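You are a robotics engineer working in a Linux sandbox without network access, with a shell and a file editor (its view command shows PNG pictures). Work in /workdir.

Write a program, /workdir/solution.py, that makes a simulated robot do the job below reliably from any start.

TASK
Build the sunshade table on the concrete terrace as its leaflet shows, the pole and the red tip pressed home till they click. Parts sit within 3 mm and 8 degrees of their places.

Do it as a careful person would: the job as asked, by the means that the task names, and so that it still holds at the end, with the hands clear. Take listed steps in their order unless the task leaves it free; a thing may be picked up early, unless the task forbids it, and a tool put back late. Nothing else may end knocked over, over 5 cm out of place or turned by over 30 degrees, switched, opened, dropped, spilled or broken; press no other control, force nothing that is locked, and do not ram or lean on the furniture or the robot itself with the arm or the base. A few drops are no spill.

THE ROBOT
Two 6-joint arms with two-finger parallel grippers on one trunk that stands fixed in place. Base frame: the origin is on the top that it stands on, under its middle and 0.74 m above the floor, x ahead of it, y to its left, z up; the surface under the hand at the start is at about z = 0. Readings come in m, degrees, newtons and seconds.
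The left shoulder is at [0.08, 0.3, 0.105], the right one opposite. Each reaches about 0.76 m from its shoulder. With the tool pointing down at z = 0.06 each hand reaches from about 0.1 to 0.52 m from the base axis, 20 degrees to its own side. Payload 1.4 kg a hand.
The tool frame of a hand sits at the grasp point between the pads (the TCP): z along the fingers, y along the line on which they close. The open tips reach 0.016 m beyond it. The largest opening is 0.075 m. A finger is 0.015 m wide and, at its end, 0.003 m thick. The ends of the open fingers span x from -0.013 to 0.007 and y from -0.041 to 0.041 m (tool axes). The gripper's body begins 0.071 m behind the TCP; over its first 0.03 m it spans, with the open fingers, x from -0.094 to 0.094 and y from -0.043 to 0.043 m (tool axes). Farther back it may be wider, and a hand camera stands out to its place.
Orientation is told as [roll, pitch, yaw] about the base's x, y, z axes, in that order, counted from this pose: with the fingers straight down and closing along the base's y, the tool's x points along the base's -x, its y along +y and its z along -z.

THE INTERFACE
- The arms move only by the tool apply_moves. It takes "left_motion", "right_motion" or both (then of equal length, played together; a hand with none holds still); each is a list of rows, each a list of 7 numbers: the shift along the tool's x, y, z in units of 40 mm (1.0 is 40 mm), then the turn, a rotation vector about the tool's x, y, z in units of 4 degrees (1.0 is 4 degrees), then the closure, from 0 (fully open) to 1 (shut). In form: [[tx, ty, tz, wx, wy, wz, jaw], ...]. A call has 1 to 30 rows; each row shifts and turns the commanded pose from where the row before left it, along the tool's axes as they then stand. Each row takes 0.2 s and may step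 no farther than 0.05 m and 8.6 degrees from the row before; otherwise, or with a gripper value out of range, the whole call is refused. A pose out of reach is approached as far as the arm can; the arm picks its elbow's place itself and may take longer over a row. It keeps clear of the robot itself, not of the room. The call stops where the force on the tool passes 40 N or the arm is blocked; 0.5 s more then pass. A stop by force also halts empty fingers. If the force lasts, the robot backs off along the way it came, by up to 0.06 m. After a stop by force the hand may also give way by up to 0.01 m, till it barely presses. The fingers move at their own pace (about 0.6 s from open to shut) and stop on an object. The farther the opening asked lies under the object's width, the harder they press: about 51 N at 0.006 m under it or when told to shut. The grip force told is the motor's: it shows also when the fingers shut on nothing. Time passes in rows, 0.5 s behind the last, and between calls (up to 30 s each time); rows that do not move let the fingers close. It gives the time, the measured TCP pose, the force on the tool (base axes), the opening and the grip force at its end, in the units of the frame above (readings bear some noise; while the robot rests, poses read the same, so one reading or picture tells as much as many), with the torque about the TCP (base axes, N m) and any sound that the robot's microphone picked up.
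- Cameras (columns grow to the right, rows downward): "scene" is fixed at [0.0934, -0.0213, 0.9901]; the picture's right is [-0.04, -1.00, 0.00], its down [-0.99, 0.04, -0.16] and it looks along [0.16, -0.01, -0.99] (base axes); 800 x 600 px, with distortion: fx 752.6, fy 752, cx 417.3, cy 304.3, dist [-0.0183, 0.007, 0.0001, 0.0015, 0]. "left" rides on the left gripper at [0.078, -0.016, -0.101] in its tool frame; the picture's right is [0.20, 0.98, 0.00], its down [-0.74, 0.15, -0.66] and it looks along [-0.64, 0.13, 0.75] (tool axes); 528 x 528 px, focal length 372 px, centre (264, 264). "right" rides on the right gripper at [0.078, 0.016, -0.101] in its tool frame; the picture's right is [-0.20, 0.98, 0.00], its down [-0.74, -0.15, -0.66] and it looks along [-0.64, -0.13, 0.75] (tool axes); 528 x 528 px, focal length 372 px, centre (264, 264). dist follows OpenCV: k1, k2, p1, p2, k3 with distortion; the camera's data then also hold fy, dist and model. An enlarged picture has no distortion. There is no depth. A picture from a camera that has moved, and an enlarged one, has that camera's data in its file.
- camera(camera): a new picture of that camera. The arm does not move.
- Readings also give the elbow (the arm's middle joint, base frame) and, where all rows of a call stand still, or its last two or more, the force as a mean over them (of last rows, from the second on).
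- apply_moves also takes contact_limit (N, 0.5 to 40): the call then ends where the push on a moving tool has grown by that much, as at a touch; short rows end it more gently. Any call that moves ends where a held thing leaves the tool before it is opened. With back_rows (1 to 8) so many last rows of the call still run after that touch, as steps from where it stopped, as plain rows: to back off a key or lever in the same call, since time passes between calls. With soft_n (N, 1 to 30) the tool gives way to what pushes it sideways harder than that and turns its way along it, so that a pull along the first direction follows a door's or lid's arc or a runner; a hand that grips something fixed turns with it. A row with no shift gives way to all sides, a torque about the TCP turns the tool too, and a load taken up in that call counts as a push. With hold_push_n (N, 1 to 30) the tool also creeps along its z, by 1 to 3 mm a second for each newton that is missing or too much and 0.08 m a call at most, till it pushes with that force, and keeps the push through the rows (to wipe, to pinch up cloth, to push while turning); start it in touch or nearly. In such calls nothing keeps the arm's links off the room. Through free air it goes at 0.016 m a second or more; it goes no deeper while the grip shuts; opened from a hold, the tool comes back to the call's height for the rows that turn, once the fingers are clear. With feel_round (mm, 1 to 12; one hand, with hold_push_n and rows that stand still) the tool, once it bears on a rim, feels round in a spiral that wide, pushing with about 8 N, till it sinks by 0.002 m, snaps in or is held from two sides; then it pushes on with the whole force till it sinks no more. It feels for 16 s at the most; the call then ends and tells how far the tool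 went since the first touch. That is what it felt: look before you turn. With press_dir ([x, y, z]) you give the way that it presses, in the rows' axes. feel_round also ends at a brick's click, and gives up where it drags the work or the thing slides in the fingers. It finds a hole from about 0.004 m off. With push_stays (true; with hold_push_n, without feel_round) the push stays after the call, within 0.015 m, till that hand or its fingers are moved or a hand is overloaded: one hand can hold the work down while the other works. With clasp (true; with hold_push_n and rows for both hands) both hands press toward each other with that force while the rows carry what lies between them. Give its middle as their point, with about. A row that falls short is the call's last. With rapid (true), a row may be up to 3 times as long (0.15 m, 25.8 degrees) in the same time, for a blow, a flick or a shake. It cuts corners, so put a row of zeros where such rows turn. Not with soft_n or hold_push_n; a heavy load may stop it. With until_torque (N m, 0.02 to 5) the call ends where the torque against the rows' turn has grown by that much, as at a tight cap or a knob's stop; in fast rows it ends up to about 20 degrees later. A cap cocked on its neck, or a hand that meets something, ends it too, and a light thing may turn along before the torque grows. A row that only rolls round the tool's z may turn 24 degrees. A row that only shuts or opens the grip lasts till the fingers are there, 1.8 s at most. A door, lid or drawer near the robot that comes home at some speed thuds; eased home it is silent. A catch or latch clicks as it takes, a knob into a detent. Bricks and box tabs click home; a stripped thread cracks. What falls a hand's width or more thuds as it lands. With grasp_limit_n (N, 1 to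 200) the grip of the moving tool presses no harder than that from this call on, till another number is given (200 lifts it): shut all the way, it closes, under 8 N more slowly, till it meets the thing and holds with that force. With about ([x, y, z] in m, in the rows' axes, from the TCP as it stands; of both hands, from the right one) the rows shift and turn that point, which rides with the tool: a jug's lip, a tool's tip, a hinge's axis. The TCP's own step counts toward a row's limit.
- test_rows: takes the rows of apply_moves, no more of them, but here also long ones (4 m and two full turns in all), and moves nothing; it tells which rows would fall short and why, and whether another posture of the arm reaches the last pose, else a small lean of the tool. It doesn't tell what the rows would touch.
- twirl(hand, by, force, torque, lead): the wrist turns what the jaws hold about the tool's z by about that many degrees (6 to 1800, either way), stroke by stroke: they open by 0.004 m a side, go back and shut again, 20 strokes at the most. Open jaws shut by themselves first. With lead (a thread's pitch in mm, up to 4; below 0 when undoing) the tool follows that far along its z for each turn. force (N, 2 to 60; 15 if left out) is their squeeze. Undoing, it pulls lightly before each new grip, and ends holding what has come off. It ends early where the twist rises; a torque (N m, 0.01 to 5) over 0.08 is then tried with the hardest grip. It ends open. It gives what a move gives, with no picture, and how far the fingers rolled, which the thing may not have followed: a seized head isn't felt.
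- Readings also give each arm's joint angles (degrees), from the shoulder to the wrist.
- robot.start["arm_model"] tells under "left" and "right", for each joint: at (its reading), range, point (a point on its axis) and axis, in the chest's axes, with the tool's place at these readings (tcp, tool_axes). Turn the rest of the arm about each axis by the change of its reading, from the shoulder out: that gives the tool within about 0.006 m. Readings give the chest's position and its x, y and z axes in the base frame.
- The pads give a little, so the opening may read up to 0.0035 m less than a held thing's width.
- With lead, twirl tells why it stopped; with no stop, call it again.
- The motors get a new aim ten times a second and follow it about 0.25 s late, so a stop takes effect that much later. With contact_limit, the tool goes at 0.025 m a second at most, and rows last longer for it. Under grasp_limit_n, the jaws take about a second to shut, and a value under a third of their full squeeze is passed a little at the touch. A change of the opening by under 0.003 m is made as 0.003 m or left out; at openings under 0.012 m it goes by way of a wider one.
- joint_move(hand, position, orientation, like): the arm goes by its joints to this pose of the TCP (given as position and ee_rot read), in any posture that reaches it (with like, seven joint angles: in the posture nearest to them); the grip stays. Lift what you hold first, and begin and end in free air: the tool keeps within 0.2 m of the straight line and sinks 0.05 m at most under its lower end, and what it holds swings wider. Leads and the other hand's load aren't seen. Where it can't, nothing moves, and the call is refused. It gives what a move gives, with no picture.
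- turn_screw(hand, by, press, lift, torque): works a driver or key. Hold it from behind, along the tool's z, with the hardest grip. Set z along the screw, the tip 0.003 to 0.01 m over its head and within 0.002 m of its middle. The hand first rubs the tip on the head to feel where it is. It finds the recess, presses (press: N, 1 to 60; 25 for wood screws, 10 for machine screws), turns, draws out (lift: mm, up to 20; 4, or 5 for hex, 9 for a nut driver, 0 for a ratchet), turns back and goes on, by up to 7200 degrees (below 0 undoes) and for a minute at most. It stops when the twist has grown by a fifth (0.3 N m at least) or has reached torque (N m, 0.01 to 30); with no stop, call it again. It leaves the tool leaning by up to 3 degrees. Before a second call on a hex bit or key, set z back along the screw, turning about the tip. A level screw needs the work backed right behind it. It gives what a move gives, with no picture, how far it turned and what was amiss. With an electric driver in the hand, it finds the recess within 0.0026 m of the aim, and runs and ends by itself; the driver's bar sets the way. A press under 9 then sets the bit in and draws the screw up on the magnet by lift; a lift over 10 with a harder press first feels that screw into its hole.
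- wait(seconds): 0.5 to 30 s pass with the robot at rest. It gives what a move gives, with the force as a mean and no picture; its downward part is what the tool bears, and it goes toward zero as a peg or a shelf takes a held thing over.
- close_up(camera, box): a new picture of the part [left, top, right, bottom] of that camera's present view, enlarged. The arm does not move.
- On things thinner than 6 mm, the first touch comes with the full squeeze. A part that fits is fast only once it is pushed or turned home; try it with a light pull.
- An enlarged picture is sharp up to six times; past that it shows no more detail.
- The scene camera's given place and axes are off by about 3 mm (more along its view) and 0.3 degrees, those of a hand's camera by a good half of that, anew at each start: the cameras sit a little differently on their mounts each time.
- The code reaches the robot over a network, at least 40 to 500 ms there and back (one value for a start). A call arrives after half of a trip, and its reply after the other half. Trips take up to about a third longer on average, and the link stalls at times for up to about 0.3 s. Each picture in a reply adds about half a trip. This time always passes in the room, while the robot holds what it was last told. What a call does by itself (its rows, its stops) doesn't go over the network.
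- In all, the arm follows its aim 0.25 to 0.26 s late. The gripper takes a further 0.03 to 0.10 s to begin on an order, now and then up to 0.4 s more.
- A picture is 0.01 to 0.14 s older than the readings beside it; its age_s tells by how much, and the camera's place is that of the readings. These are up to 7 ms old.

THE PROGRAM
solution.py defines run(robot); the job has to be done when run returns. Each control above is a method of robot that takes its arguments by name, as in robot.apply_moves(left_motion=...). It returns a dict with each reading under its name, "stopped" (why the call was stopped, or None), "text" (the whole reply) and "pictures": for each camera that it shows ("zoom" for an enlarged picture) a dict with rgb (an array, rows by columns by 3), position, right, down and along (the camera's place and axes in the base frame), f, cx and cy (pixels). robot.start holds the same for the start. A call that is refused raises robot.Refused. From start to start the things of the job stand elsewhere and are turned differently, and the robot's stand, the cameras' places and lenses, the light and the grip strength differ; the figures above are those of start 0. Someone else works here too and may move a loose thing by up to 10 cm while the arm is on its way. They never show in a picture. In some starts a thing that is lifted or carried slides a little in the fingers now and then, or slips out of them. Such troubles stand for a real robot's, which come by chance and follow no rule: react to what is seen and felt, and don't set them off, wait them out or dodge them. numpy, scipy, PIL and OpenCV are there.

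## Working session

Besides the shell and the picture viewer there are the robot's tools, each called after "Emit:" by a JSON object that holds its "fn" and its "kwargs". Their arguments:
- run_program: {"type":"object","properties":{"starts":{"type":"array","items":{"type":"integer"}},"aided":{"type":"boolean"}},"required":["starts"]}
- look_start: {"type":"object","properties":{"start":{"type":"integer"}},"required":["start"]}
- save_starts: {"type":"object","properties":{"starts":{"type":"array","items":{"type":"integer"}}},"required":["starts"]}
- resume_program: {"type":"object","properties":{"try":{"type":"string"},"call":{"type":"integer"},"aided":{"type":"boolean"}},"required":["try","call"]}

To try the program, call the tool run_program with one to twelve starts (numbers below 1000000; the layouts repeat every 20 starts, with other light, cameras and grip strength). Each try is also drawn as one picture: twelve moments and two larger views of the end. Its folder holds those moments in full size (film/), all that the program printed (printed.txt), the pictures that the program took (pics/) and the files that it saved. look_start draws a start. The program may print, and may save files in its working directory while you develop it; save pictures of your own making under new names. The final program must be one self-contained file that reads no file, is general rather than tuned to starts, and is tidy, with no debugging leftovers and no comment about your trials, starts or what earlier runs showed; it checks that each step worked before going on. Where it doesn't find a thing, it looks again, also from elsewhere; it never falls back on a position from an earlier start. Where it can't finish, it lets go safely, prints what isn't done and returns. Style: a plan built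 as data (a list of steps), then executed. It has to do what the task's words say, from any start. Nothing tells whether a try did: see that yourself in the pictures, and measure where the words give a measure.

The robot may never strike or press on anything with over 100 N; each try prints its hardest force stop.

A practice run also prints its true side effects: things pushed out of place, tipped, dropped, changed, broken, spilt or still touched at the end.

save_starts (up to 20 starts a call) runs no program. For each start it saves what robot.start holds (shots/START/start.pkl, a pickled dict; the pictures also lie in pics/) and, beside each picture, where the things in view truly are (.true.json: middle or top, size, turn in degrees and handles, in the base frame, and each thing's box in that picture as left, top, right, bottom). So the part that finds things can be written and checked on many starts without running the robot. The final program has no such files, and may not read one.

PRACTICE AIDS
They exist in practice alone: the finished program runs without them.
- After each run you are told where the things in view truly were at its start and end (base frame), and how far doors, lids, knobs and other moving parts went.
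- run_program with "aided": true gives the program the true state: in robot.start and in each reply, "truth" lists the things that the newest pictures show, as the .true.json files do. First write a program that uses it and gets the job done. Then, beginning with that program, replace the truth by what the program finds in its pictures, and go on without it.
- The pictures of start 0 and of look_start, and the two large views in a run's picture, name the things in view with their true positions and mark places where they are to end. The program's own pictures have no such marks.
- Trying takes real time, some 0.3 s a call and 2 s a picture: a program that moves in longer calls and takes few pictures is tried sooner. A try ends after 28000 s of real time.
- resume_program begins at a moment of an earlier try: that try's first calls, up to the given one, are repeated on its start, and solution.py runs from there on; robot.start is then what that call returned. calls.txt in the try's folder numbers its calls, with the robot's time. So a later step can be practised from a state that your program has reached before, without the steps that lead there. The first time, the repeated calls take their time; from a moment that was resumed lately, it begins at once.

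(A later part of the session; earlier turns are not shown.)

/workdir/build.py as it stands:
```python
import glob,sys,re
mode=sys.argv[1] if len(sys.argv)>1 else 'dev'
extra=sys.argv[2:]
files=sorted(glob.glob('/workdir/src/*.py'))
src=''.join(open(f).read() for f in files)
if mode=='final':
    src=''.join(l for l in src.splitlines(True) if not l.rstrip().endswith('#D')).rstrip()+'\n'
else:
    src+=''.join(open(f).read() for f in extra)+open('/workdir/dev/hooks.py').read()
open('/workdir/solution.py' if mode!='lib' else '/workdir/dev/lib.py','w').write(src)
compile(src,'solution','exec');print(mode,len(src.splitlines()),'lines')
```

```bash
cd /workdir && python3 dev/t40.py 026 | awk '$3=="small" || $0 !~ /z 109/' | cut -c1-170; grep -h "TROUBLE\|turning by\|MISTURN\|review" runs/026_start41/log.txt runs/026_start53/log.txt runs/026_start45/log.txt
```

```text
026_start41 620 large F [-0.1 -0.1  0.2] jump tool [-2.4  0.1  0.5] zaxis -0.86 z 110 yaw -50.0 [0, 0, 0, 0, 0, 0, 0, 0, 0]
026_start41 655 large F [1.  2.  0.8] jump tool [ 7.   5.9 -1.2] zaxis -0.92 z 115 yaw -37.0 [-16, -16, -16, -16, -16, -16, -16, -16, -16]
026_start41 737 small F [-0.4 -0.1  0.6] jump tool [-5.7 -0.7  1. ] zaxis -0.93 z 132 yaw -90.0 [0, 0, 0, 0, 0, 0, 0, 0, 0]
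026_start41 879 small F [-0.7  0.6  0.1] jump tool [ 2.6 -4.9 -0.7] zaxis -0.92 z 133 yaw -104.0 [0, 0, 0, 0, 0, 0, 0, 0, 0]
026_start41 902 small F [-1.1 -0.5  0.4] jump tool [1.1 2.4 0.2] zaxis -0.92 z 133 yaw -96.0 [0, 0, 0, 0, 0, 0, 0, 0, 0]
026_start45 650 large F [-0.4 -0.8 -0.9] jump tool [-4.3 -0.5 -0.7] zaxis -0.84 z 110 yaw -51.0 [0, 0, 0, 0, 0, 0, 0, 0, 0]
026_start45 680 large F [-1.2  1.8  0.3] jump tool [ 7.2  2.7 -1.1] zaxis -0.90 z 113 yaw -38.0 [0, 0, 0, 0, 0, 0, 0, 0, 0]
026_start45 704 large F [ 1.8 -0.2  0.1] jump tool [ 0.1  0.2 -0. ] zaxis -0.91 z 111 yaw -54.0 [0, 0, 0, 0, 0, 0, 0, 0, 0]
026_start45 780 small F [0.  0.9 0.8] jump tool [-3.5 -1.4  0.9] zaxis -0.85 z 133 yaw -10.0 [0, 0, 0, 0, 0, 0, 0, 0, 0]
026_start45 853 small F [0.2 0.4 1.7] jump tool [ 1.4  0.1 -0.6] zaxis -0.38 z 132 yaw -10.0 [0, 0, 0, 0, 0, 0, 0, 0, 0]
026_start45 906 small F [0.6 0.6 0.9] jump tool [-0.1 -0.1  0. ] zaxis -0.91 z 133 yaw -22.0 [-1, -1, -1, -1, -1, -1, -1, -1, -1]
026_start45 928 small F [-1.  -1.5 -0.5] jump tool [-6.3  1.6  0.1] zaxis -0.91 z 132 yaw -9.0 [1, 1, 1, 1, 1, 1, 1, 1, 1]
026_start51 659 large F [-0.1  0.4  0.9] jump tool [-0.   0.1  0. ] zaxis -0.86 z 110 yaw -170.0 [0, 0, 0, 0, 0, 0, 0, 0, 0]
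026_start51 687 large F [ 0.2 -1.  -0.3] jump tool [-0.  -0.1  0.1] zaxis -0.92 z 113 yaw -155.0 [0, 0, 0, 0, 0, 0, 0, 0, 0]
026_start51 712 large F [0.8 0.2 0. ] jump tool [ 4.3 -5.8 -0.8] zaxis -0.92 z 115 yaw -170.0 [0, 0, 0, 0, 0, 0, 0, 0, 0]
026_start51 777 small F [-0.3 -1.4 -0.5] jump tool [-3.1  0.4  0.5] zaxis -0.92 z 132 yaw -170.0 [0, 0, 0, 0, 0, 0, 0, 0, 0]
026_start51 953 small F [-0.7  0.5 -0.1] jump tool [ 3.3 -5.2  0.1] zaxis -0.92 z 133 yaw 171.0 [0, 0, 0, 0, 0, 0, 0, 0, 0]
026_start51 979 small F [1.2 1.5 0.7] jump tool [ 7.9  4.2 -0.7] zaxis -0.92 z 133 yaw -171.0 [0, 0, 0, 0, 0, 0, 0, 0, 0]
026_start53 629 large F [-0.6 -1.  -0.2] jump tool [-1.4 -0.6  0.3] zaxis -0.89 z 111 yaw 29.0 [0, 0, 0, 0, 0, 0, 0, 0, 0]
026_start53 661 large F [-1.1  0.  -0.7] jump tool [0.3 2.3 0.7] zaxis -0.90 z 114 yaw 42.0 [0, 0, 0, 0, 0, 0, 0, 0, 0]
026_start53 748 small F [0.3 1.  0.7] jump tool [-4.6  0.3  0.5] zaxis -0.89 z 134 yaw -50.0 [0, 0, 0, 0, 0, 0, 0, 0, 0]
026_start53 856 small F [-0.8  0.2 -0.5] jump tool [ 5.2 -2.7 -1.1] zaxis -0.94 z 133 yaw -62.0 [0, 0, 0, 0, 0, 0, 0, 0, 0]
026_start53 883 small F [1.3 0.3 0.8] jump tool [-1.7 -0.6 -1. ] zaxis -0.94 z 133 yaw -56.0 [0, 0, 0, 0, 0, 0, 0, 0, 0]
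026_start53 910 small F [-0.3 -0.6 -1.7] jump tool [-0.1  1.8 -0.1] zaxis -0.94 z 134 yaw -47.0 [0, 0, 0, 0, 0, 0, 0, 0, 0]
026_start54 558 large F [-0.1 -0.4  0.1] jump tool [-2.1 -0.1  0.4] zaxis -0.87 z 110 yaw -90.0 [0, 0, 0, 0, 0, 0, 0, 0, 0]
026_start54 586 large F [1.1 0.2 1. ] jump tool [2.  3.7 0. ] zaxis -0.92 z 114 yaw -74.0 [0, 0, 0, 0, 0, 0, 0, 0, 0]
026_start54 611 large F [-1.1 -0.4  0.1] jump tool [-6.9 -2.7  0.8] zaxis -0.93 z 110 yaw -90.0 [0, 0, 0, 0, 0, 0, 0, 0, 0]
026_start54 675 small F [-0.1  0.1 -1.1] jump tool [-2.1  0.2  0.4] zaxis -0.86 z 133 yaw -89.0 [-1, -1, -1, -1, -1, -1, -1, -1, -1]
026_start54 882 small F [0.3 0.5 0. ] jump tool [-0.  -0.  -0.1] zaxis -0.93 z 133 yaw -106.0 [0, 0, 0, 0, 0, 0, 0, 0, 0]
026_start54 904 small F [-0.4 -0.5 -0.1] jump tool [1.8 3.  0.3] zaxis -0.92 z 133 yaw -90.0 [0, 0, 0, 0, 0, 0, 0, 0, 0]
026_start56 613 large F [-1.1 -0.8  0.3] jump tool [-2.6 -1.  -0. ] zaxis -0.86 z 111 yaw 110.0 [0, 0, 0, 0, 0, 0, 0, 0, 0]
026_start56 642 large F [ 0.7 -0.1  0.5] jump tool [-2.9  1.2  0.5] zaxis -0.92 z 112 yaw 124.0 [0, 0, 0, 0, 0, 0, 0, 0, 0]
026_start56 668 large F [-0.9  0.4 -1.1] jump tool [ 3.  -2.8 -0.4] zaxis -0.91 z 117 yaw 110.0 [0, 0, 0, 0, 0, 0, 0, 0, 0]
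026_start56 732 small F [-0.2 -0.5  0.5] jump tool [-2.7 -0.4  0.5] zaxis -0.86 z 133 yaw 150.0 [0, 0, 0, 0, 0, 0, 0, 0, 0]
026_start56 926 small F [ 0.5 -0.7 -0.3] jump tool [ 3.7 -4.7 -0.1] zaxis -0.91 z 133 yaw 133.0 [0, 0, 0, 0, 0, 0, 0, 0, 0]
026_start56 952 small F [-0.5 -1.3 -0.2] jump tool [-1.7  3.6 -0.4] zaxis -0.92 z 133 yaw 155.0 [0, 0, 0, 0, 0, 0, 0, 0, 0]
[631 150s] MISTURN large canopy
[653 152s]   turning by 13.9 got 0.8
[662 153s]   review large canopy [-0.1  0.3 -0.3] turn 2.6
[746 168s]   review large canopy [-0.1  0.2  0.1] turn 2.7
[747 169s]   review small canopy [-0.   1.2 -2.1] turn 0.0
[864 200s] MISTURN small canopy
[877 202s]   turning by -14.7 got -0.4
[886 203s]   review large canopy [0.1 0.2 0.2] turn 2.7
[887 204s]   review small canopy [ 0.2 -0.4  1.6] turn 14.3
[900 206s]   turning by 15.3 got 0.3
[906 206s] TROUBLE the small canopy had been turned
[911 207s]   review large canopy [-0.1 -0.3  1.5] turn 2.7
[912 208s]   review small canopy [-0.  -1.   2.1] turn 5.8
[913 209s]   review large canopy [-0.1 -0.3  1.5] turn 2.7
[914 210s]   review small canopy [-0.  -1.   2.2] turn 5.8
[637 139s] MISTURN large canopy
[659 140s]   turning by 13.7 got 0.2
[667 141s]   review large canopy [-0.9 -0.6 -0.1] turn 12.4
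[684 142s]   turning by -13.3 got -0.1
[691 142s] TROUBLE the large canopy had been turned
[695 143s]   review large canopy [-0.1  0.6 -0.6] turn 1.8
[757 160s]   review large canopy [-0.5  0.7 -0.2] turn 1.9
[758 161s]   review small canopy [-1.9  0.1 -0.2] turn 0.0
[840 185s] MISTURN small canopy
[854 186s]   turning by -16.5 got 0.0
[862 187s]   review large canopy [-1.2 -0.3 -0. ] turn 2.4
[863 188s]   review small canopy [-1.6 -0.4 -0.2] turn 12.1
[881 190s]   turning by 12.1 got 0.1
[885 190s] TROUBLE the small canopy had been turned
[890 191s]   review large canopy [-1.1 -0.3 -0. ] turn 2.4
[891 192s]   review small canopy [-0.2  0.1 -0.7] turn 6.2
[908 193s]   turning by 6.1 got 0.4
[914 193s] TROUBLE the small canopy had been turned
[918 196s]   review large canopy [ 0.5  0.4 -0.5] turn 2.5
[919 197s]   review small canopy [-5.  -1.3  0.5] turn 2.6
[921 198s]   review large canopy [ 0.6  0.4 -0.5] turn 2.5
[922 198s]   review small canopy [-5.  -1.3  0.5] turn 2.5
[659 164s] MISTURN large canopy
[678 165s]   turning by 13.5 got 0.5
[685 167s]   review large canopy [-1.  -0.9  0.4] turn 12.2
[702 169s]   turning by -13.3 got -0.4
[711 169s] TROUBLE the large canopy had been turned
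[716 172s]   review large canopy [-1.6 -1.   0.8] turn 4.0
[792 187s]   review large canopy [-1.4 -0.9  0.7] turn 4.0
[793 187s]   review small canopy [-0.3  0.9 -0.6] turn 0.2
[889 223s] MISTURN small canopy
[904 225s]   turning by -16.3 got -0.3
[912 226s]   review large canopy [-0.2  0.5 -0.4] turn 3.9
[913 227s]   review small canopy [-0.2  0.7 -0.6] turn 12.9
[926 228s]   turning by 12.3 got 0.2
[930 228s] TROUBLE the small canopy had been turned
[936 230s]   review large canopy [-0.3  0.5 -0.4] turn 3.9
[937 231s]   review small canopy [-2.2 -1.8  1.2] turn 1.7
[939 232s]   review large canopy [-0.3  0.5 -0.4] turn 3.9
[940 232s]   review small canopy [-2.2 -1.8  1.2] turn 1.6
```

```bash
cd /workdir && python3 build.py final && python3 dev/lint.py && grep -n "truth\|log(\|snap(\|trace(\|#D\|open(" solution.py | grep -v "arm.open\|def open"; cp solution.py dev/final_a.py
```

```text
final 2160 lines
unused top ['run']
unused attrs set()
unused local edges {'eye'}
blank runs []
417:        tone = cv2.GaussianBlur(np.log(self.rgb.astype('f4') + 40), (0, 0), 0.7)
805:        """Takes a fitted view of its own camera as the truth about where the hand is just now."""
```

Emit:
{"fn": "run_program", "kwargs": {"starts": [60,61,62,63,64,65,66,67,68,69,70,71]}}

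```text
start 60: the program ran to its end; ended at 588 s after 335 calls; force stops 0; side effects: bamboo pole is still touched; picture: runs/027_start60/film.png
truly, at the start (base frame, m): toy stool middle [0.247, -0.026, 0.025], turned -84.0 degrees; toy stool middle [0.327, -0.31, 0.013], turned -153.0 degrees; short paper sleeve middle [0.241, 0.05, 0.021], turned 106.0 degrees; round table top middle [0.38, 0.17, 0.015], turned -90.0 degrees; long paper sleeve middle [0.256, 0.115, 0.031], turned 121.0 degrees; large canopy middle [0.38, -0.147, 0.027], turned -90.0 degrees; small canopy middle [0.241, -0.289, 0.018], turned 42.0 degrees; bamboo pole middle [0.385, 0.265, 0.084], turned 90.0 degrees; sunshade tip middle [0.237, 0.262, 0.013], turned -171.0 degrees; tower staircase middle [0.275, -0.5, 0.035], turned -90.0 degrees; water chute middle [0.438, -0.567, 0.048], turned -90.0 degrees; wooden parts holder middle [0.41, -0.575, 0.044], turned -90.0 degrees; beaded lane line middle [0.375, -0.575, 0.023], turned -90.0 degrees; sunshade work board middle [0.34, 0.02, 0.012], turned -90.0 degrees; concrete terrace middle [0.33, 0.02, 0.015], turned -90.0 degrees; slide tower middle [0.275, -0.58, 0.041], turned -90.0 degrees
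truly, at the end (base frame, m): toy stool middle [0.33, 0.068, 0.029], turned -54.0 degrees; toy stool middle [0.33, -0.028, 0.029], turned 20.0 degrees; short paper sleeve middle [0.241, 0.05, 0.021], turned 106.0 degrees; round table top middle [0.38, 0.17, 0.015], turned -90.0 degrees; long paper sleeve middle [0.256, 0.115, 0.031], turned 120.0 degrees; large canopy middle [0.38, -0.147, 0.027], turned -90.0 degrees; small canopy middle [0.241, -0.289, 0.018], turned 42.0 degrees; bamboo pole middle [0.23, 0.427, 0.12], turned 120.0 degrees; sunshade tip middle [0.237, 0.262, 0.013], turned -171.0 degrees; concrete terrace middle [0.33, 0.02, 0.015], turned -90.0 degrees; sunshade work board middle [0.34, 0.02, 0.012], turned -90.0 degrees
pole into the terrace: the bamboo pole sits badly in the fingers
pole into the terrace: the bamboo pole sits badly in the fingers
pole into the terrace: the pole does not go back into its stand
pole into the terrace: the left arm was stopped: out of reach
pole into the terrace: there is no room to put the bamboo pole down
pole into the terrace: there is no room to put the bamboo pole down
pole into the terrace: there is no room to put the bamboo pole down
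pole into the terrace: there is no room to put the bamboo pole down
Not done: pole into the terrace; short sleeve onto the pole; table top onto the pole; long sleeve onto the pole; large canopy onto the pole; small canopy onto the pole; red tip onto the pole

start 61: the program ran to its end; ended at 1544 s after 781 calls; force stops 0; side effects: none; picture: runs/027_start61/film.png
truly, at the start (base frame, m): toy stool middle [0.234, 0.091, 0.025], turned 58.0 degrees; toy stool middle [0.19, -0.069, 0.013], turned 83.0 degrees; short paper sleeve middle [0.249, 0.015, 0.021], turned 46.0 degrees; round table top middle [0.38, 0.12, 0.015], turned -90.0 degrees; long paper sleeve middle [0.255, 0.137, 0.031], turned -4.0 degrees; large canopy middle [0.38, -0.197, 0.027], turned -90.0 degrees; small canopy middle [0.378, -0.329, 0.02], turned -156.0 degrees; bamboo pole middle [0.385, 0.212, 0.084], turned 90.0 degrees; sunshade tip middle [0.241, 0.229, 0.013], turned -140.0 degrees; sunshade table leaflet middle [0.601, -0.122, 0.133], turned -93.0 degrees; concrete terrace middle [0.33, -0.03, 0.015], turned -90.0 degrees; tower staircase middle [0.275, -0.55, 0.035], turned -90.0 degrees; sunshade work board middle [0.34, -0.03, 0.012], turned -90.0 degrees; water chute middle [0.438, -0.617, 0.048], turned -90.0 degrees; wooden parts holder middle [0.41, -0.625, 0.044], turned -90.0 degrees; beaded lane line middle [0.375, -0.625, 0.023], turned -90.0 degrees
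truly, at the end (base frame, m): toy stool middle [0.331, 0.018, 0.029], turned 139.0 degrees; toy stool middle [0.33, -0.078, 0.029], turned 103.0 degrees; short paper sleeve middle [0.331, -0.029, 0.039], turned 15.0 degrees; round table top middle [0.33, -0.03, 0.058], turned -78.0 degrees; long paper sleeve middle [0.331, -0.03, 0.087], turned -29.0 degrees; large canopy middle [0.332, -0.031, 0.109], turned -51.0 degrees; small canopy middle [0.331, -0.031, 0.132], turned -90.0 degrees; bamboo pole middle [0.33, -0.03, 0.084], turned 80.0 degrees; sunshade tip middle [0.33, -0.03, 0.158], turned -161.0 degrees
stool into the right well: the stool is no longer where it was
The sunshade table is built.

start 62: the program ran to its end; ended at 1381 s after 821 calls; force stops 0; side effects: none; picture: runs/027_start62/film.png
truly, at the start (base frame, m): toy stool middle [0.173, 0.139, 0.025], turned 156.0 degrees; toy stool middle [0.191, -0.015, 0.025], turned -18.0 degrees; short paper sleeve middle [0.316, 0.285, 0.015], turned 176.0 degrees; round table top middle [0.33, 0.12, 0.015], turned -90.0 degrees; long paper sleeve middle [0.156, 0.214, 0.025], turned -46.0 degrees; large canopy middle [0.33, -0.197, 0.027], turned -90.0 degrees; small canopy middle [0.349, -0.323, 0.02], turned 0.0 degrees; bamboo pole middle [0.335, 0.212, 0.084], turned 90.0 degrees; sunshade tip middle [0.154, -0.078, 0.007], turned 142.0 degrees; sunshade table leaflet middle [0.544, 0.089, 0.133], turned -91.0 degrees; concrete terrace middle [0.28, -0.03, 0.015], turned -90.0 degrees; sunshade work board middle [0.29, -0.03, 0.012], turned -90.0 degrees
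truly, at the end (base frame, m): toy stool middle [0.28, -0.078, 0.029], turned 118.0 degrees; toy stool middle [0.28, 0.019, 0.029], turned 2.0 degrees; short paper sleeve middle [0.28, -0.03, 0.039], turned 116.0 degrees; round table top middle [0.28, -0.03, 0.058], turned -110.0 degrees; large canopy middle [0.281, -0.031, 0.109], turned -50.0 degrees; small canopy middle [0.28, -0.029, 0.132], turned 71.0 degrees; sunshade tip middle [0.28, -0.03, 0.158], turned -112.0 degrees; beaded lane line middle [0.325, -0.625, 0.023], turned -90.0 degrees
The sunshade table is built.

start 63: the program ran to its end; ended at 1152 s after 792 calls; force stops 0; side effects: none; picture: runs/027_start63/film.png
truly, at the start (base frame, m): toy stool middle [0.188, 0.102, 0.013], turned 86.0 degrees; toy stool middle [0.226, -0.162, 0.025], turned -101.0 degrees; short paper sleeve middle [0.34, 0.264, 0.021], turned -101.0 degrees; round table top middle [0.38, 0.17, 0.015], turned -90.0 degrees; long paper sleeve middle [0.326, 0.187, 0.031], turned 100.0 degrees; large canopy middle [0.38, -0.147, 0.027], turned -90.0 degrees; small canopy middle [0.231, -0.277, 0.018], turned -127.0 degrees; bamboo pole middle [0.38, 0.261, 0.084], turned 88.0 degrees; sunshade tip middle [0.231, 0.142, 0.013], turned 108.0 degrees; tower staircase middle [0.275, -0.5, 0.035], turned -90.0 degrees; water chute middle [0.438, -0.567, 0.048], turned -90.0 degrees; wooden parts holder middle [0.41, -0.575, 0.044], turned -90.0 degrees; beaded lane line middle [0.375, -0.575, 0.023], turned -90.0 degrees; sunshade work board middle [0.34, 0.02, 0.012], turned -90.0 degrees; concrete terrace middle [0.33, 0.02, 0.015], turned -90.0 degrees; slide tower middle [0.275, -0.58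, 0.041], turned -90.0 degrees
truly, at the end (base frame, m): toy stool middle [0.33, -0.027, 0.029], turned -79.0 degrees; toy stool middle [0.33, 0.069, 0.029], turned -60.0 degrees; short paper sleeve middle [0.33, 0.02, 0.039], turned -143.0 degrees; round table top middle [0.33, 0.02, 0.058], turned -107.0 degrees; long paper sleeve middle [0.33, 0.021, 0.087], turned 71.0 degrees; large canopy middle [0.331, 0.019, 0.109], turned -50.0 degrees; small canopy middle [0.331, 0.021, 0.132], turned -10.0 degrees; bamboo pole middle [0.33, 0.02, 0.084], turned 44.0 degrees; sunshade tip middle [0.33, 0.021, 0.158], turned 100.0 degrees; tower staircase middle [0.275, -0.5, 0.035], turned -90.0 degrees; slide tower middle [0.275, -0.58, 0.041], turned -90.0 degrees; water chute middle [0.438, -0.567, 0.048], turned -90.0 degrees; beaded lane line middle [0.375, -0.575, 0.023], turned -90.0 degrees; wooden parts holder middle [0.41, -0.575, 0.044], turned -90.0 degrees
The sunshade table is built.

start 64: the program ran to its end; ended at 1431 s after 778 calls; force stops 0; side effects: none; picture: runs/027_start64/film.png
truly, at the start (base frame, m): toy stool middle [0.372, -0.315, 0.025], turned -78.0 degrees; short paper sleeve middle [0.231, -0.1, 0.021], turned 56.0 degrees; round table top middle [0.38, 0.12, 0.015], turned -90.0 degrees; long paper sleeve middle [0.339, 0.216, 0.031], turned 65.0 degrees; large canopy middle [0.38, -0.197, 0.027], turned -90.0 degrees; small canopy middle [0.231, -0.329, 0.018], turned 83.0 degrees; bamboo pole middle [0.385, 0.212, 0.084], turned 90.0 degrees; sunshade tip middle [0.343, 0.309, 0.007], turned -107.0 degrees; concrete terrace middle [0.33, -0.03, 0.015], turned -90.0 degrees; tower staircase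 middle [0.275, -0.55, 0.035], turned -90.0 degrees; sunshade work board middle [0.34, -0.03, 0.012], turned -90.0 degrees; water chute middle [0.438, -0.617, 0.048], turned -90.0 degrees; wooden parts holder middle [0.41, -0.625, 0.044], turned -90.0 degrees; beaded lane line middle [0.375, -0.625, 0.023], turned -90.0 degrees; sunshade table leaflet middle [0.583, -0.002, 0.133], turned -92.0 degrees; slide tower middle [0.275, -0.63, 0.041], turned -90.0 degrees
truly, at the end (base frame, m): toy stool middle [0.329, -0.077, 0.029], turned 33.0 degrees; toy stool middle [0.329, 0.019, 0.029], turned -38.0 degrees; short paper sleeve middle [0.329, -0.029, 0.039], turned 63.0 degrees; round table top middle [0.33, -0.029, 0.058], turned -120.0 degrees; long paper sleeve middle [0.33, -0.03, 0.087], turned 18.0 degrees; large canopy middle [0.33, -0.031, 0.109], turned -50.0 degrees; small canopy middle [0.328, -0.029, 0.132], turned -170.0 degrees; bamboo pole middle [0.33, -0.029, 0.084], turned 21.0 degrees; sunshade tip middle [0.33, -0.029, 0.158], turned 143.0 degrees
The sunshade table is built.

start 65: the program ran to its end; ended at 1699 s after 901 calls; force stops 0; side effects: none; picture: runs/027_start65/film.png
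truly, at the start (base frame, m): toy stool middle [0.185, -0.221, 0.013], turned 77.0 degrees; toy stool middle [0.222, -0.31, 0.013], turned 0.0 degrees; short paper sleeve middle [0.231, 0.118, 0.021], turned -158.0 degrees; round table top middle [0.38, 0.17, 0.015], turned -90.0 degrees; long paper sleeve middle [0.212, 0.073, 0.025], turned 123.0 degrees; large canopy middle [0.38, -0.147, 0.027], turned -90.0 degrees; small canopy middle [0.295, -0.236, 0.02], turned -90.0 degrees; bamboo pole middle [0.383, 0.264, 0.084], turned 90.0 degrees; sunshade tip middle [0.237, -0.041, 0.013], turned 158.0 degrees; tower staircase middle [0.275, -0.5, 0.035], turned -90.0 degrees; water chute middle [0.438, -0.567, 0.048], turned -90.0 degrees; wooden parts holder middle [0.41, -0.575, 0.044], turned -90.0 degrees; sunshade work board middle [0.34, 0.02, 0.012], turned -90.0 degrees; beaded lane line middle [0.375, -0.575, 0.023], turned -90.0 degrees; concrete terrace middle [0.33, 0.02, 0.015], turned -90.0 degrees; sunshade table leaflet middle [0.591, 0.049, 0.133], turned -85.0 degrees
truly, at the end (base frame, m): toy stool middle [0.33, -0.027, 0.029], turned -113.0 degrees; short paper sleeve middle [0.33, 0.02, 0.039], turned 179.0 degrees; round table top middle [0.33, 0.021, 0.058], turned -109.0 degrees; long paper sleeve middle [0.329, 0.021, 0.087], turned 104.0 degrees; large canopy middle [0.331, 0.019, 0.109], turned -51.0 degrees; small canopy middle [0.33, 0.02, 0.132], turned -50.0 degrees; sunshade tip middle [0.33, 0.021, 0.158], turned -46.0 degrees; tower staircase middle [0.275, -0.5, 0.035], turned -90.0 degrees; slide tower middle [0.275, -0.58, 0.041], turned -90.0 degrees; water chute middle [0.438, -0.567, 0.048], turned -90.0 degrees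; beaded lane line middle [0.375, -0.575, 0.023], turned -90.0 degrees; wooden parts holder middle [0.41, -0.575, 0.044], turned -90.0 degrees
red tip onto the pole: the right arm was stopped: stopped in row 7 (right hand): the held thing left the tool; the commanded pose is now the measured one
The sunshade table is built.

start 66: the program ran to its end; ended at 1427 s after 795 calls; force stops 0; side effects: none; picture: runs/027_start66/film.png
truly, at the start (base frame, m): toy stool middle [0.144, -0.211, 0.025], turned 110.0 degrees; toy stool middle [0.133, -0.058, 0.025], turned 87.0 degrees; short paper sleeve middle [0.229, 0.295, 0.021], turned 46.0 degrees; round table top middle [0.28, 0.17, 0.015], turned -90.0 degrees; long paper sleeve middle [0.111, 0.052, 0.025], turned 21.0 degrees; large canopy middle [0.28, -0.147, 0.027], turned -90.0 degrees; small canopy middle [0.225, -0.277, 0.02], turned 161.0 degrees; bamboo pole middle [0.285, 0.262, 0.084], turned 90.0 degrees; sunshade tip middle [0.37, 0.287, 0.007], turned 107.0 degrees; sunshade table leaflet middle [0.514, 0.062, 0.133], turned -91.0 degrees; wooden parts holder middle [0.31, -0.575, 0.044], turned -90.0 degrees; sunshade work board middle [0.24, 0.02, 0.012], turned -90.0 degrees; concrete terrace middle [0.23, 0.02, 0.015], turned -90.0 degrees
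truly, at the end (base frame, m): toy stool middle [0.23, -0.027, 0.029], turned 118.0 degrees; toy stool middle [0.23, 0.068, 0.029], turned 77.0 degrees; short paper sleeve middle [0.23, 0.02, 0.039], turned 27.0 degrees; round table top middle [0.229, 0.02, 0.058], turned -80.0 degrees; long paper sleeve middle [0.23, 0.02, 0.087], turned 52.0 degrees; large canopy middle [0.23, 0.018, 0.109], turned -90.0 degrees; small canopy middle [0.229, 0.021, 0.132], turned 150.0 degrees; sunshade tip middle [0.23, 0.021, 0.158], turned 49.0 degrees; sunshade work board middle [0.24, 0.02, 0.012], turned -90.0 degrees; concrete terrace middle [0.23, 0.02, 0.015], turned -90.0 degrees; slide tower middle [0.175, -0.58, 0.041], turned -90.0 degrees; tower staircase middle [0.175, -0.5, 0.035], turned -90.0 degrees
The sunshade table is built.

start 67: the program ran to its end; ended at 1439 s after 786 calls; force stops 0; side effects: none; picture: runs/027_start67/film.png
truly, at the start (base frame, m): toy stool middle [0.18, -0.114, 0.025], turned -70.0 degrees; toy stool middle [0.134, -0.162, 0.025], turned 13.0 degrees; short paper sleeve middle [0.207, 0.316, 0.021], turned -126.0 degrees; round table top middle [0.28, 0.17, 0.015], turned -90.0 degrees; long paper sleeve middle [0.216, 0.198, 0.031], turned -36.0 degrees; large canopy middle [0.28, -0.147, 0.027], turned -90.0 degrees; small canopy middle [0.278, -0.274, 0.02], turned 20.0 degrees; bamboo pole middle [0.285, 0.262, 0.084], turned 90.0 degrees; sunshade tip middle [0.145, 0.087, 0.013], turned 17.0 degrees; wooden parts holder middle [0.31, -0.575, 0.044], turned -90.0 degrees; sunshade table leaflet middle [0.484, -0.001, 0.133], turned -90.0 degrees; tower staircase middle [0.175, -0.5, 0.035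], turned -90.0 degrees; sunshade work board middle [0.24, 0.02, 0.012], turned -90.0 degrees; concrete terrace middle [0.23, 0.02, 0.015], turned -90.0 degrees
truly, at the end (base frame, m): toy stool middle [0.23, 0.067, 0.029], turned -20.0 degrees; toy stool middle [0.23, -0.029, 0.029], turned 159.0 degrees; round table top middle [0.229, 0.019, 0.058], turned -104.0 degrees; long paper sleeve middle [0.229, 0.019, 0.087], turned -54.0 degrees; large canopy middle [0.231, 0.018, 0.109], turned -50.0 degrees; small canopy middle [0.229, 0.02, 0.132], turned 110.0 degrees; sunshade tip middle [0.23, 0.019, 0.158], turned 71.0 degrees; water chute middle [0.338, -0.567, 0.048], turned -90.0 degrees; beaded lane line middle [0.275, -0.575, 0.023], turned -90.0 degrees; wooden parts holder middle [0.31, -0.575, 0.044], turned -90.0 degrees; tower staircase middle [0.175, -0.5, 0.035], turned -90.0 degrees
table top onto the pole: the left arm was stopped: stopped in row 7 (left hand): the held thing left the tool; the commanded pose is now the measured one
red tip onto the pole: the left arm was stopped: stopped in row 11 (left hand): the held thing left the tool; the commanded pose is now the measured one
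The sunshade table is built.

start 68: the program ran to its end; ended at 1489 s after 876 calls; force stops 0; side effects: none; picture: runs/027_start68/film.png
truly, at the start (base frame, m): toy stool middle [0.228, 0.012, 0.025], turned 164.0 degrees; toy stool middle [0.265, -0.12, 0.025], turned -90.0 degrees; short paper sleeve middle [0.208, 0.353, 0.015], turned -154.0 degrees; round table top middle [0.38, 0.22, 0.015], turned -90.0 degrees; long paper sleeve middle [0.45, 0.36, 0.031], turned -60.0 degrees; large canopy middle [0.38, -0.097, 0.027], turned -90.0 degrees; small canopy middle [0.328, -0.212, 0.02], turned -169.0 degrees; bamboo pole middle [0.385, 0.312, 0.084], turned 90.0 degrees; sunshade tip middle [0.307, 0.266, 0.013], turned 47.0 degrees; water chute middle [0.438, -0.517, 0.048], turned -90.0 degrees; wooden parts holder middle [0.41, -0.525, 0.044], turned -90.0 degrees; beaded lane line middle [0.375, -0.525, 0.023], turned -90.0 degrees; sunshade work board middle [0.34, 0.07, 0.012], turned -90.0 degrees; concrete terrace middle [0.33, 0.07, 0.015], turned -90.0 degrees; sunshade table leaflet middle [0.593, 0.098, 0.133], turned -92.0 degrees
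truly, at the end (base frame, m): toy stool middle [0.33, 0.022, 0.029], turned -99.0 degrees; short paper sleeve middle [0.33, 0.071, 0.039], turned -153.0 degrees; round table top middle [0.33, 0.071, 0.058], turned -108.0 degrees; large canopy middle [0.329, 0.068, 0.109], turned -90.0 degrees; small canopy middle [0.328, 0.069, 0.132], turned -130.0 degrees; sunshade tip middle [0.329, 0.07, 0.158], turned 111.0 degrees; concrete terrace middle [0.329, 0.07, 0.015], turned -90.0 degrees; sunshade work board middle [0.34, 0.07, 0.012], turned -90.0 degrees
pole into the terrace: the bamboo pole has not found its way in
short sleeve onto the pole: the short blue sleeve is no longer where it was
The sunshade table is built.

start 69: the program ran to its end; ended at 2694 s after 1204 calls; force stops 0; side effects: none; picture: runs/027_start69/film.png
truly, at the start (base frame, m): toy stool middle [0.249, -0.298, 0.025], turned -146.0 degrees; toy stool middle [0.191, -0.227, 0.013], turned -78.0 degrees; short paper sleeve middle [0.282, 0.252, 0.021], turned 75.0 degrees; round table top middle [0.38, 0.12, 0.015], turned -90.0 degrees; long paper sleeve middle [0.439, 0.22, 0.031], turned 12.0 degrees; large canopy middle [0.363, -0.178, 0.027], turned 89.0 degrees; small canopy middle [0.328, -0.324, 0.02], turned 159.0 degrees; bamboo pole middle [0.385, 0.212, 0.084], turned 90.0 degrees; sunshade tip middle [0.243, 0.022, 0.013], turned 126.0 degrees; concrete terrace middle [0.33, -0.03, 0.015], turned -90.0 degrees; tower staircase middle [0.275, -0.55, 0.035], turned -90.0 degrees; sunshade work board middle [0.34, -0.03, 0.012], turned -90.0 degrees; sunshade table leaflet middle [0.592, -0.039, 0.133], turned -90.0 degrees; water chute middle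 [0.438, -0.617, 0.048], turned -90.0 degrees; wooden parts holder middle [0.41, -0.625, 0.044], turned -90.0 degrees; beaded lane line middle [0.375, -0.625, 0.023], turned -90.0 degrees
truly, at the end (base frame, m): toy stool middle [0.33, 0.018, 0.029], turned -66.0 degrees; toy stool middle [0.33, -0.078, 0.029], turned 111.0 degrees; short paper sleeve middle [0.33, -0.03, 0.039], turned 59.0 degrees; round table top middle [0.4, -0.002, 0.021], turned 153.0 degrees; long paper sleeve middle [0.439, 0.22, 0.031], turned 12.0 degrees; large canopy middle [0.363, -0.178, 0.027], turned 89.0 degrees; small canopy middle [0.328, -0.324, 0.02], turned 159.0 degrees; bamboo pole middle [0.33, -0.03, 0.084], turned 40.0 degrees; sunshade tip middle [0.243, 0.022, 0.013], turned -146.0 degrees
table top onto the pole: the round table top is nowhere to be seen
table top onto the pole: the round table top is nowhere to be seen
table top onto the pole: the round table top is nowhere to be seen
table top onto the pole: the round table top is nowhere to be seen
table top onto the pole: the round table top is nowhere to be seen
table top onto the pole: the round table top is nowhere to be seen
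table top onto the pole: the round table top is nowhere to be seen
table top onto the pole: the round table top is nowhere to be seen
Not done: table top onto the pole; long sleeve onto the pole; large canopy onto the pole; small canopy onto the pole; red tip onto the pole

start 70: the program ran to its end; ended at 1258 s after 778 calls; force stops 0; side effects: none; picture: runs/027_start70/film.png
truly, at the start (base frame, m): toy stool middle [0.247, -0.13, 0.025], turned -108.0 degrees; toy stool middle [0.595, -0.262, 0.025], turned 160.0 degrees; short paper sleeve middle [0.248, 0.211, 0.015], turned 132.0 degrees; round table top middle [0.29, 0.035, 0.015], turned -45.0 degrees; long paper sleeve middle [0.144, 0.01, 0.031], turned -9.0 degrees; large canopy middle [0.514, -0.189, 0.027], turned -45.0 degrees; small canopy middle [0.511, -0.385, 0.018], turned -12.0 degrees; bamboo pole middle [0.228, 0.104, 0.084], turned 135.0 degrees; sunshade tip middle [0.313, -0.183, 0.013], turned 53.0 degrees; concrete terrace middle [0.361, -0.106, 0.015], turned -45.0 degrees; sunshade work board middle [0.368, -0.099, 0.012], turned -45.0 degrees; sunshade table leaflet middle [0.552, 0.069, 0.133], turned -43.0 degrees; tower staircase middle [0.689, -0.513, 0.035], turned -45.0 degrees
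truly, at the end (base frame, m): toy stool middle [0.327, -0.072, 0.029], turned -104.0 degrees; toy stool middle [0.395, -0.14, 0.029], turned -174.0 degrees; short paper sleeve middle [0.361, -0.106, 0.039], turned 92.0 degrees; round table top middle [0.361, -0.106, 0.058], turned -78.0 degrees; large canopy middle [0.363, -0.107, 0.109], turned -45.0 degrees; small canopy middle [0.362, -0.105, 0.132], turned 75.0 degrees; sunshade tip middle [0.361, -0.106, 0.158], turned -95.0 degrees
The sunshade table is built.

start 71: the program ran to its end; ended at 1728 s after 883 calls; force stops 0; side effects: none; picture: runs/027_start71/film.png
truly, at the start (base frame, m): toy stool middle [0.373, -0.262, 0.025], turned -80.0 degrees; toy stool middle [0.183, 0.056, 0.013], turned 65.0 degrees; short paper sleeve middle [0.252, 0.273, 0.021], turned 135.0 degrees; round table top middle [0.38, 0.17, 0.015], turned -90.0 degrees; long paper sleeve middle [0.277, -0.092, 0.031], turned -154.0 degrees; large canopy middle [0.412, -0.151, 0.027], turned 171.0 degrees; small canopy middle [0.208, -0.174, 0.018], turned -102.0 degrees; bamboo pole middle [0.385, 0.262, 0.084], turned 90.0 degrees; sunshade tip middle [0.373, 0.304, 0.013], turned 159.0 degrees; tower staircase middle [0.275, -0.5, 0.035], turned -90.0 degrees; water chute middle [0.438, -0.567, 0.048], turned -90.0 degrees; wooden parts holder middle [0.41, -0.575, 0.044], turned -90.0 degrees; sunshade work board middle [0.34, 0.02, 0.012], turned -90.0 degrees; beaded lane line middle [0.375, -0.575, 0.023], turned -90.0 degrees; concrete terrace middle [0.33, 0.02, 0.015], turned -90.0 degrees; sunshade table leaflet middle [0.61, -0.007, 0.133], turned -90.0 degrees
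truly, at the end (base frame, m): toy stool middle [0.331, 0.067, 0.029], turned -49.0 degrees; toy stool middle [0.332, -0.029, 0.029], turned 159.0 degrees; short paper sleeve middle [0.332, 0.019, 0.039], turned 118.0 degrees; round table top middle [0.332, 0.019, 0.058], turned -118.0 degrees; long paper sleeve middle [0.332, 0.019, 0.087], turned -146.0 degrees; large canopy middle [0.33, 0.019, 0.109], turned -170.0 degrees; small canopy middle [0.333, 0.019, 0.132], turned -49.0 degrees; sunshade tip middle [0.332, 0.019, 0.158], turned 43.0 degrees; tower staircase middle [0.275, -0.5, 0.035], turned -90.0 degrees; slide tower middle [0.275, -0.58, 0.041], turned -90.0 degrees; beaded lane line middle [0.375, -0.575, 0.023], turned -90.0 degrees; striped lifebuoy middle [0.225, -0.645, 0.007], turned -90.0 degrees; wooden parts holder middle [0.41, -0.575, 0.044], turned -90.0 degrees; water chute middle [0.438, -0.567, 0.048], turned -90.0 degrees
The sunshade table is built.
```

View /workdir/runs/027_start60/film.png

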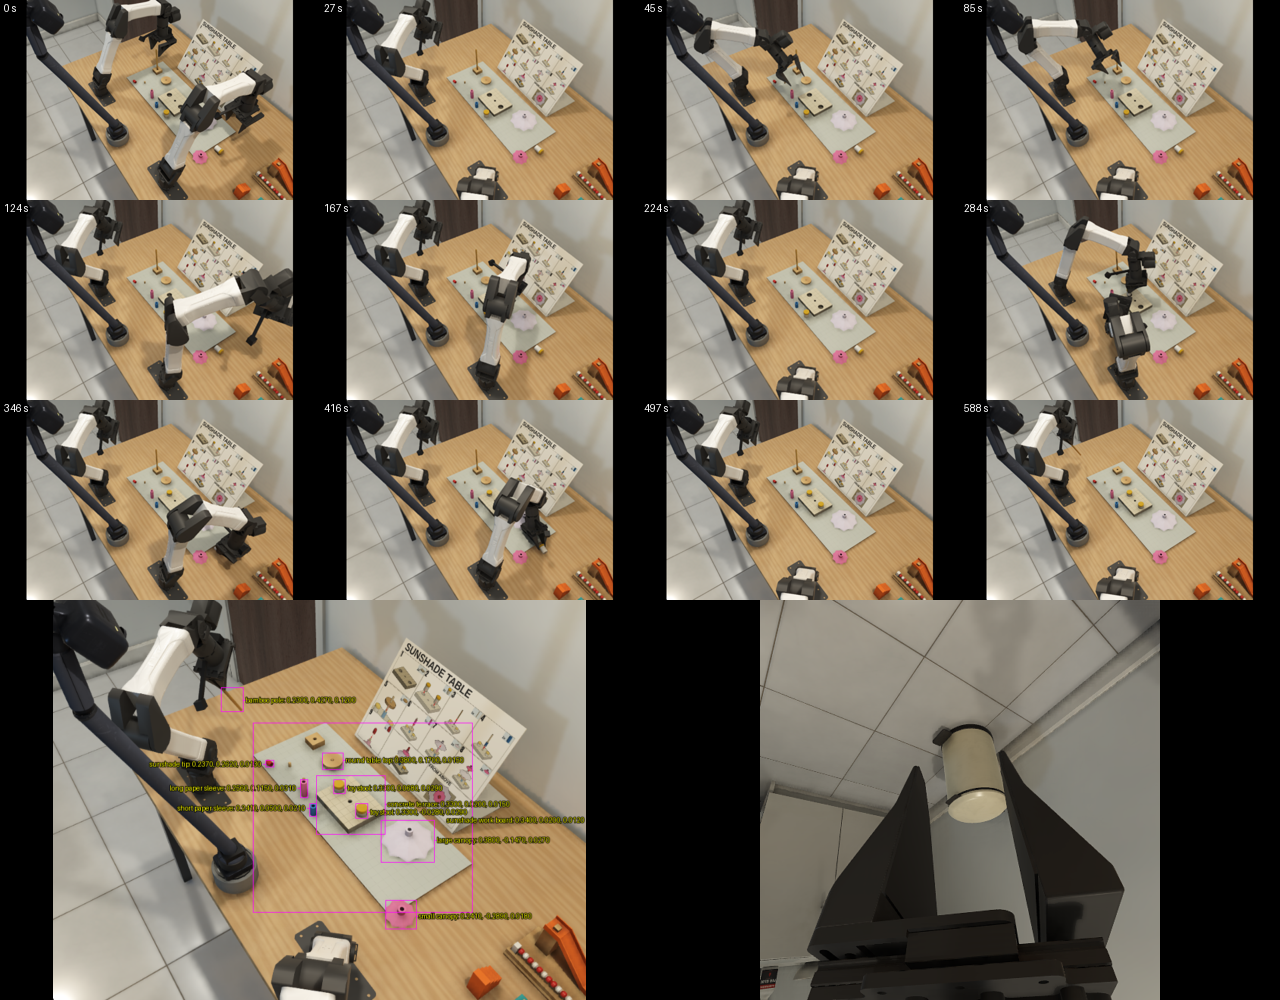

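```bash
cd /workdir; ls runs/027_start60 runs/027_start60/pics | tail -30; tail -130 runs/027_start60/calls.txt | cut -c1-200 | awk 'NR%1==0' | head -5; wc -l runs/027_start60/calls.txt
```

```text
240_zoom.json
240_zoom.png
244_zoom.json
244_zoom.png
245_zoom.json
245_zoom.png
247_zoom.json
247_zoom.png
270_zoom.json
270_zoom.png
271_zoom.json
271_zoom.png
283_zoom.json
283_zoom.png
284_zoom.json
284_zoom.png
290_scene.json
290_scene.png
291_zoom.json
291_zoom.png
294_zoom.json
294_zoom.png
305_zoom.json
305_zoom.png
311_zoom.json
311_zoom.png
316_zoom.json
316_zoom.png
359_zoom.json
359_zoom.png
206 418.9 s apply_moves
207 419.0 s close_up
208 419.1 s close_up
209 427.9 s apply_moves
210 428.7 s apply_moves
335 runs/027_start60/calls.txt
```

```bash
cd /workdir && cat dev/sheet.py; tail -62 runs/027_start60/calls.txt | awk '{printf "%s %s %s | ", $1,$2,$4}'; python3 dev/sheet.py 3 480 runs/027_start60/pics/294_zoom.png runs/027_start60/pics/305_zoom.png runs/027_start60/pics/311_zoom.png runs/027_start60/pics/316_zoom.png runs/027_start60/pics/359_zoom.png runs/027_start60/pics/290_scene.png; cat runs/027_start60/pics/311_zoom.json
```

```text
"""sheet.py cols size glob... -> view/a.png"""
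import sys,glob,cv2,os;sys.path.insert(0,'/workdir/dev')
from show import *
n,size=int(sys.argv[1]),int(sys.argv[2]);ims=[]
for g in sys.argv[3:]:
    for f in sorted(glob.glob(g)):
        im=cv2.imread(f);h=im.shape[0]
        parts=[im[:,i:i+h] for i in range(0,im.shape[1],h)] if im.shape[1]%h==0 else [im]
        ims+=[label(cv2.resize(p,(size*p.shape[1]//h,size),interpolation=cv2.INTER_AREA),os.path.basename(f)[:-4]) for p in parts]
cv2.imwrite('/workdir/view/a.png',grid(ims,n))
274 518.8 apply_moves | 275 522.0 apply_moves | 276 522.1 close_up | 277 523.6 apply_moves | 278 524.8 apply_moves | 279 528.2 apply_moves | 280 528.3 close_up | 281 529.4 apply_moves | 282 530.1 apply_moves | 283 530.9 apply_moves | 284 531.7 apply_moves | 285 532.4 apply_moves | 286 533.2 apply_moves | 287 534.0 apply_moves | 288 534.7 apply_moves | 289 535.5 apply_moves | 290 536.9 apply_moves | 291 537.8 apply_moves | 292 539.2 apply_moves | 293 540.0 apply_moves | 294 544.9 apply_moves | 295 546.3 apply_moves | 296 547.1 apply_moves | 297 547.9 apply_moves | 298 548.7 apply_moves | 299 549.5 apply_moves | 300 550.2 apply_moves | 301 551.0 apply_moves | 302 551.8 apply_moves | 303 552.5 apply_moves | 304 553.3 apply_moves | 305 554.0 apply_moves | 306 554.8 apply_moves | 307 555.6 apply_moves | 308 556.5 apply_moves | 309 557.2 apply_moves | 310 558.0 apply_moves | 311 559.4 apply_moves | 312 560.1 apply_moves | 313 561.3 apply_moves | 314 562.3 apply_moves | 315 563.1 apply_moves | 316 563.8 apply_moves | 317 564.6 apply_moves | 318 565.6 apply_moves | 319 566.3 apply_moves | 320 567.1 apply_moves | 321 568.3 apply_moves | 322 568.5 close_up | 323 571.1 apply_moves | 324 572.3 apply_moves | 325 573.1 apply_moves | 326 574.3 apply_moves | 327 575.6 apply_moves | 328 576.8 apply_moves | 329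 578.1 apply_moves | 330 579.3 apply_moves | 331 580.6 apply_moves | 332 581.8 apply_moves | 333 583.1 apply_moves | 334 584.3 apply_moves | 335 587.7 apply_moves | {"position": [-0.2127, -0.6867, 1.0302], "right": [0.825, -0.5651, 0.0], "down": [-0.4244, -0.6196, -0.6603], "along": [0.3731, 0.5448, -0.751], "f": 3672.7, "cx": 277.2, "cy": 299.7, "age_s": 0.035}
```

View /workdir/view/a.png

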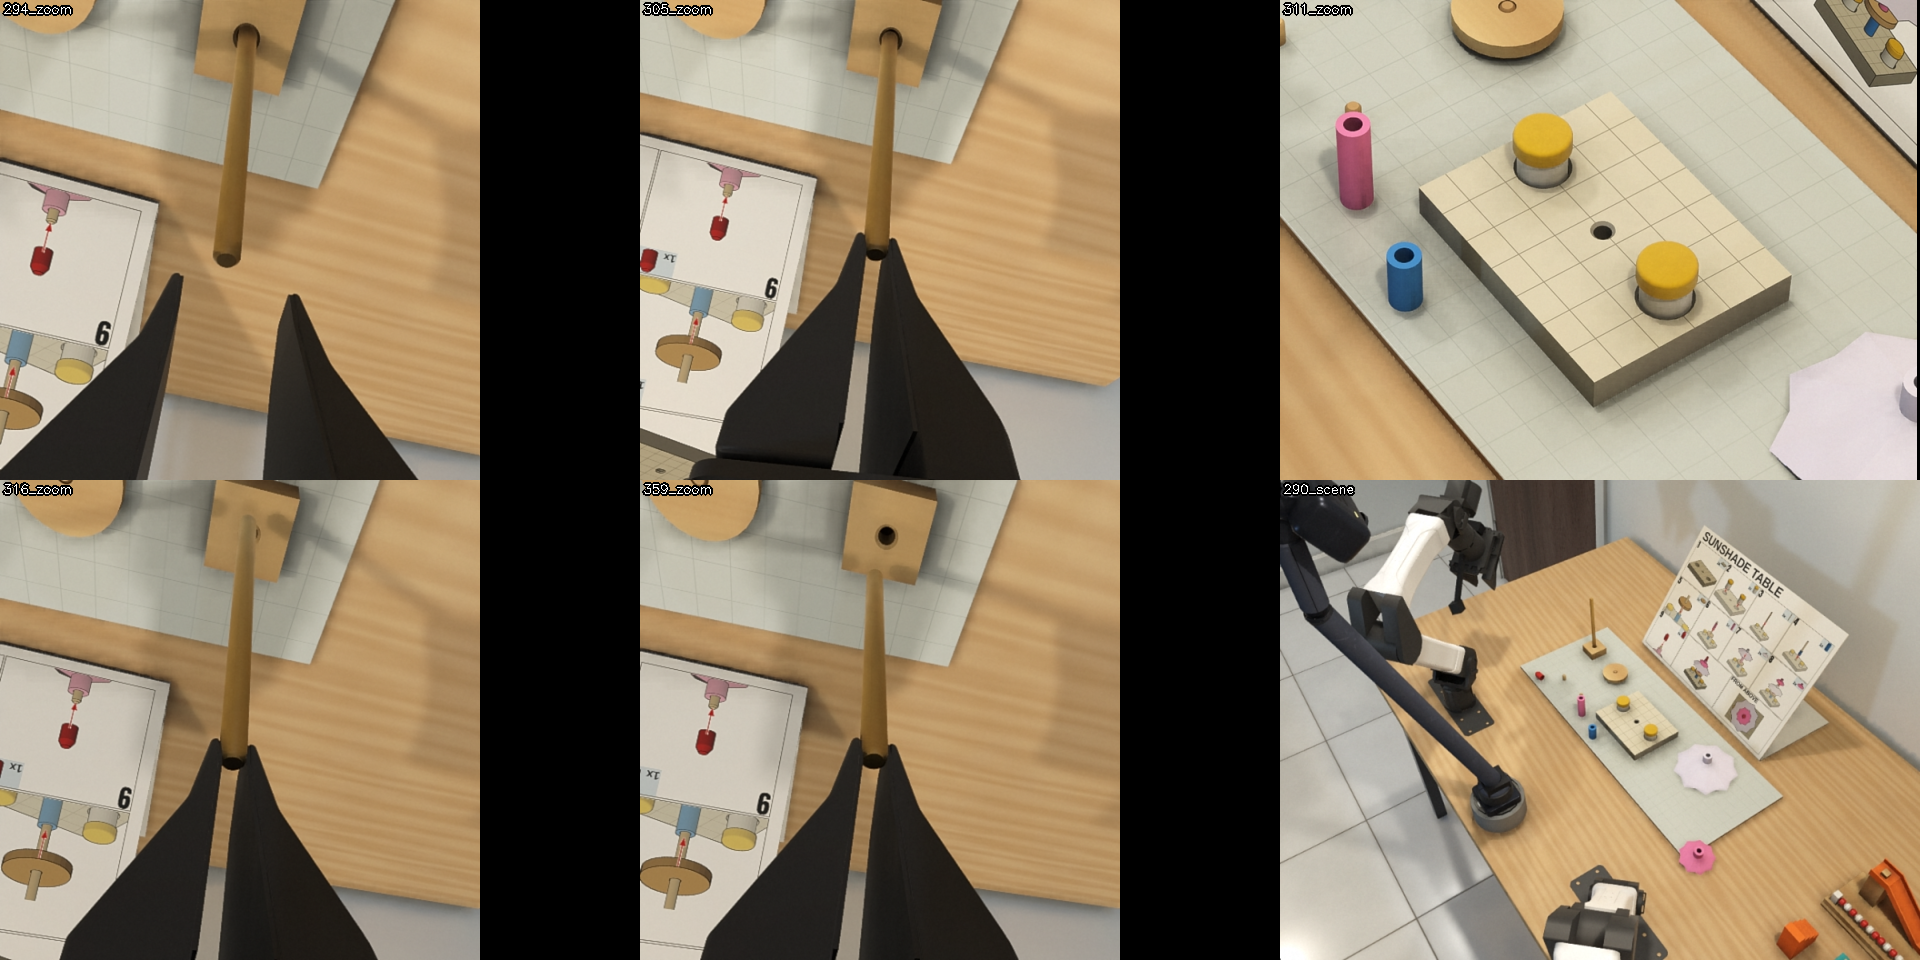

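```bash
cd /workdir && python3 build.py dev && python3 dev/sheet.py 3 480 runs/027_start69/film/* >/dev/null 2>&1; ls runs/027_start69/film; ls runs/027_start69/pics/*scene.png | head -30
```

```text
dev 2267 lines
00_0s.png
01_124s.png
02_315s.png
03_652s.png
04_936s.png
05_1243s.png
06_1567s.png
07_1823s.png
08_1985s.png
09_2241s.png
10_2470s.png
11_2694s.png
runs/027_start69/pics/000_scene.png
runs/027_start69/pics/003_scene.png
runs/027_start69/pics/010_scene.png
runs/027_start69/pics/090_scene.png
runs/027_start69/pics/1013_scene.png
runs/027_start69/pics/1023_scene.png
runs/027_start69/pics/1031_scene.png
runs/027_start69/pics/1099_scene.png
runs/027_start69/pics/1109_scene.png
runs/027_start69/pics/1118_scene.png
runs/027_start69/pics/1189_scene.png
runs/027_start69/pics/1199_scene.png
runs/027_start69/pics/1207_scene.png
runs/027_start69/pics/172_scene.png
runs/027_start69/pics/216_scene.png
runs/027_start69/pics/279_scene.png
runs/027_start69/pics/364_scene.png
runs/027_start69/pics/451_scene.png
runs/027_start69/pics/543_scene.png
runs/027_start69/pics/554_scene.png
runs/027_start69/pics/563_scene.png
runs/027_start69/pics/635_scene.png
runs/027_start69/pics/645_scene.png
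runs/027_start69/pics/654_scene.png
runs/027_start69/pics/726_scene.png
runs/027_start69/pics/737_scene.png
runs/027_start69/pics/746_scene.png
runs/027_start69/pics/825_scene.png
runs/027_start69/pics/835_scene.png
runs/027_start69/pics/843_scene.png
```

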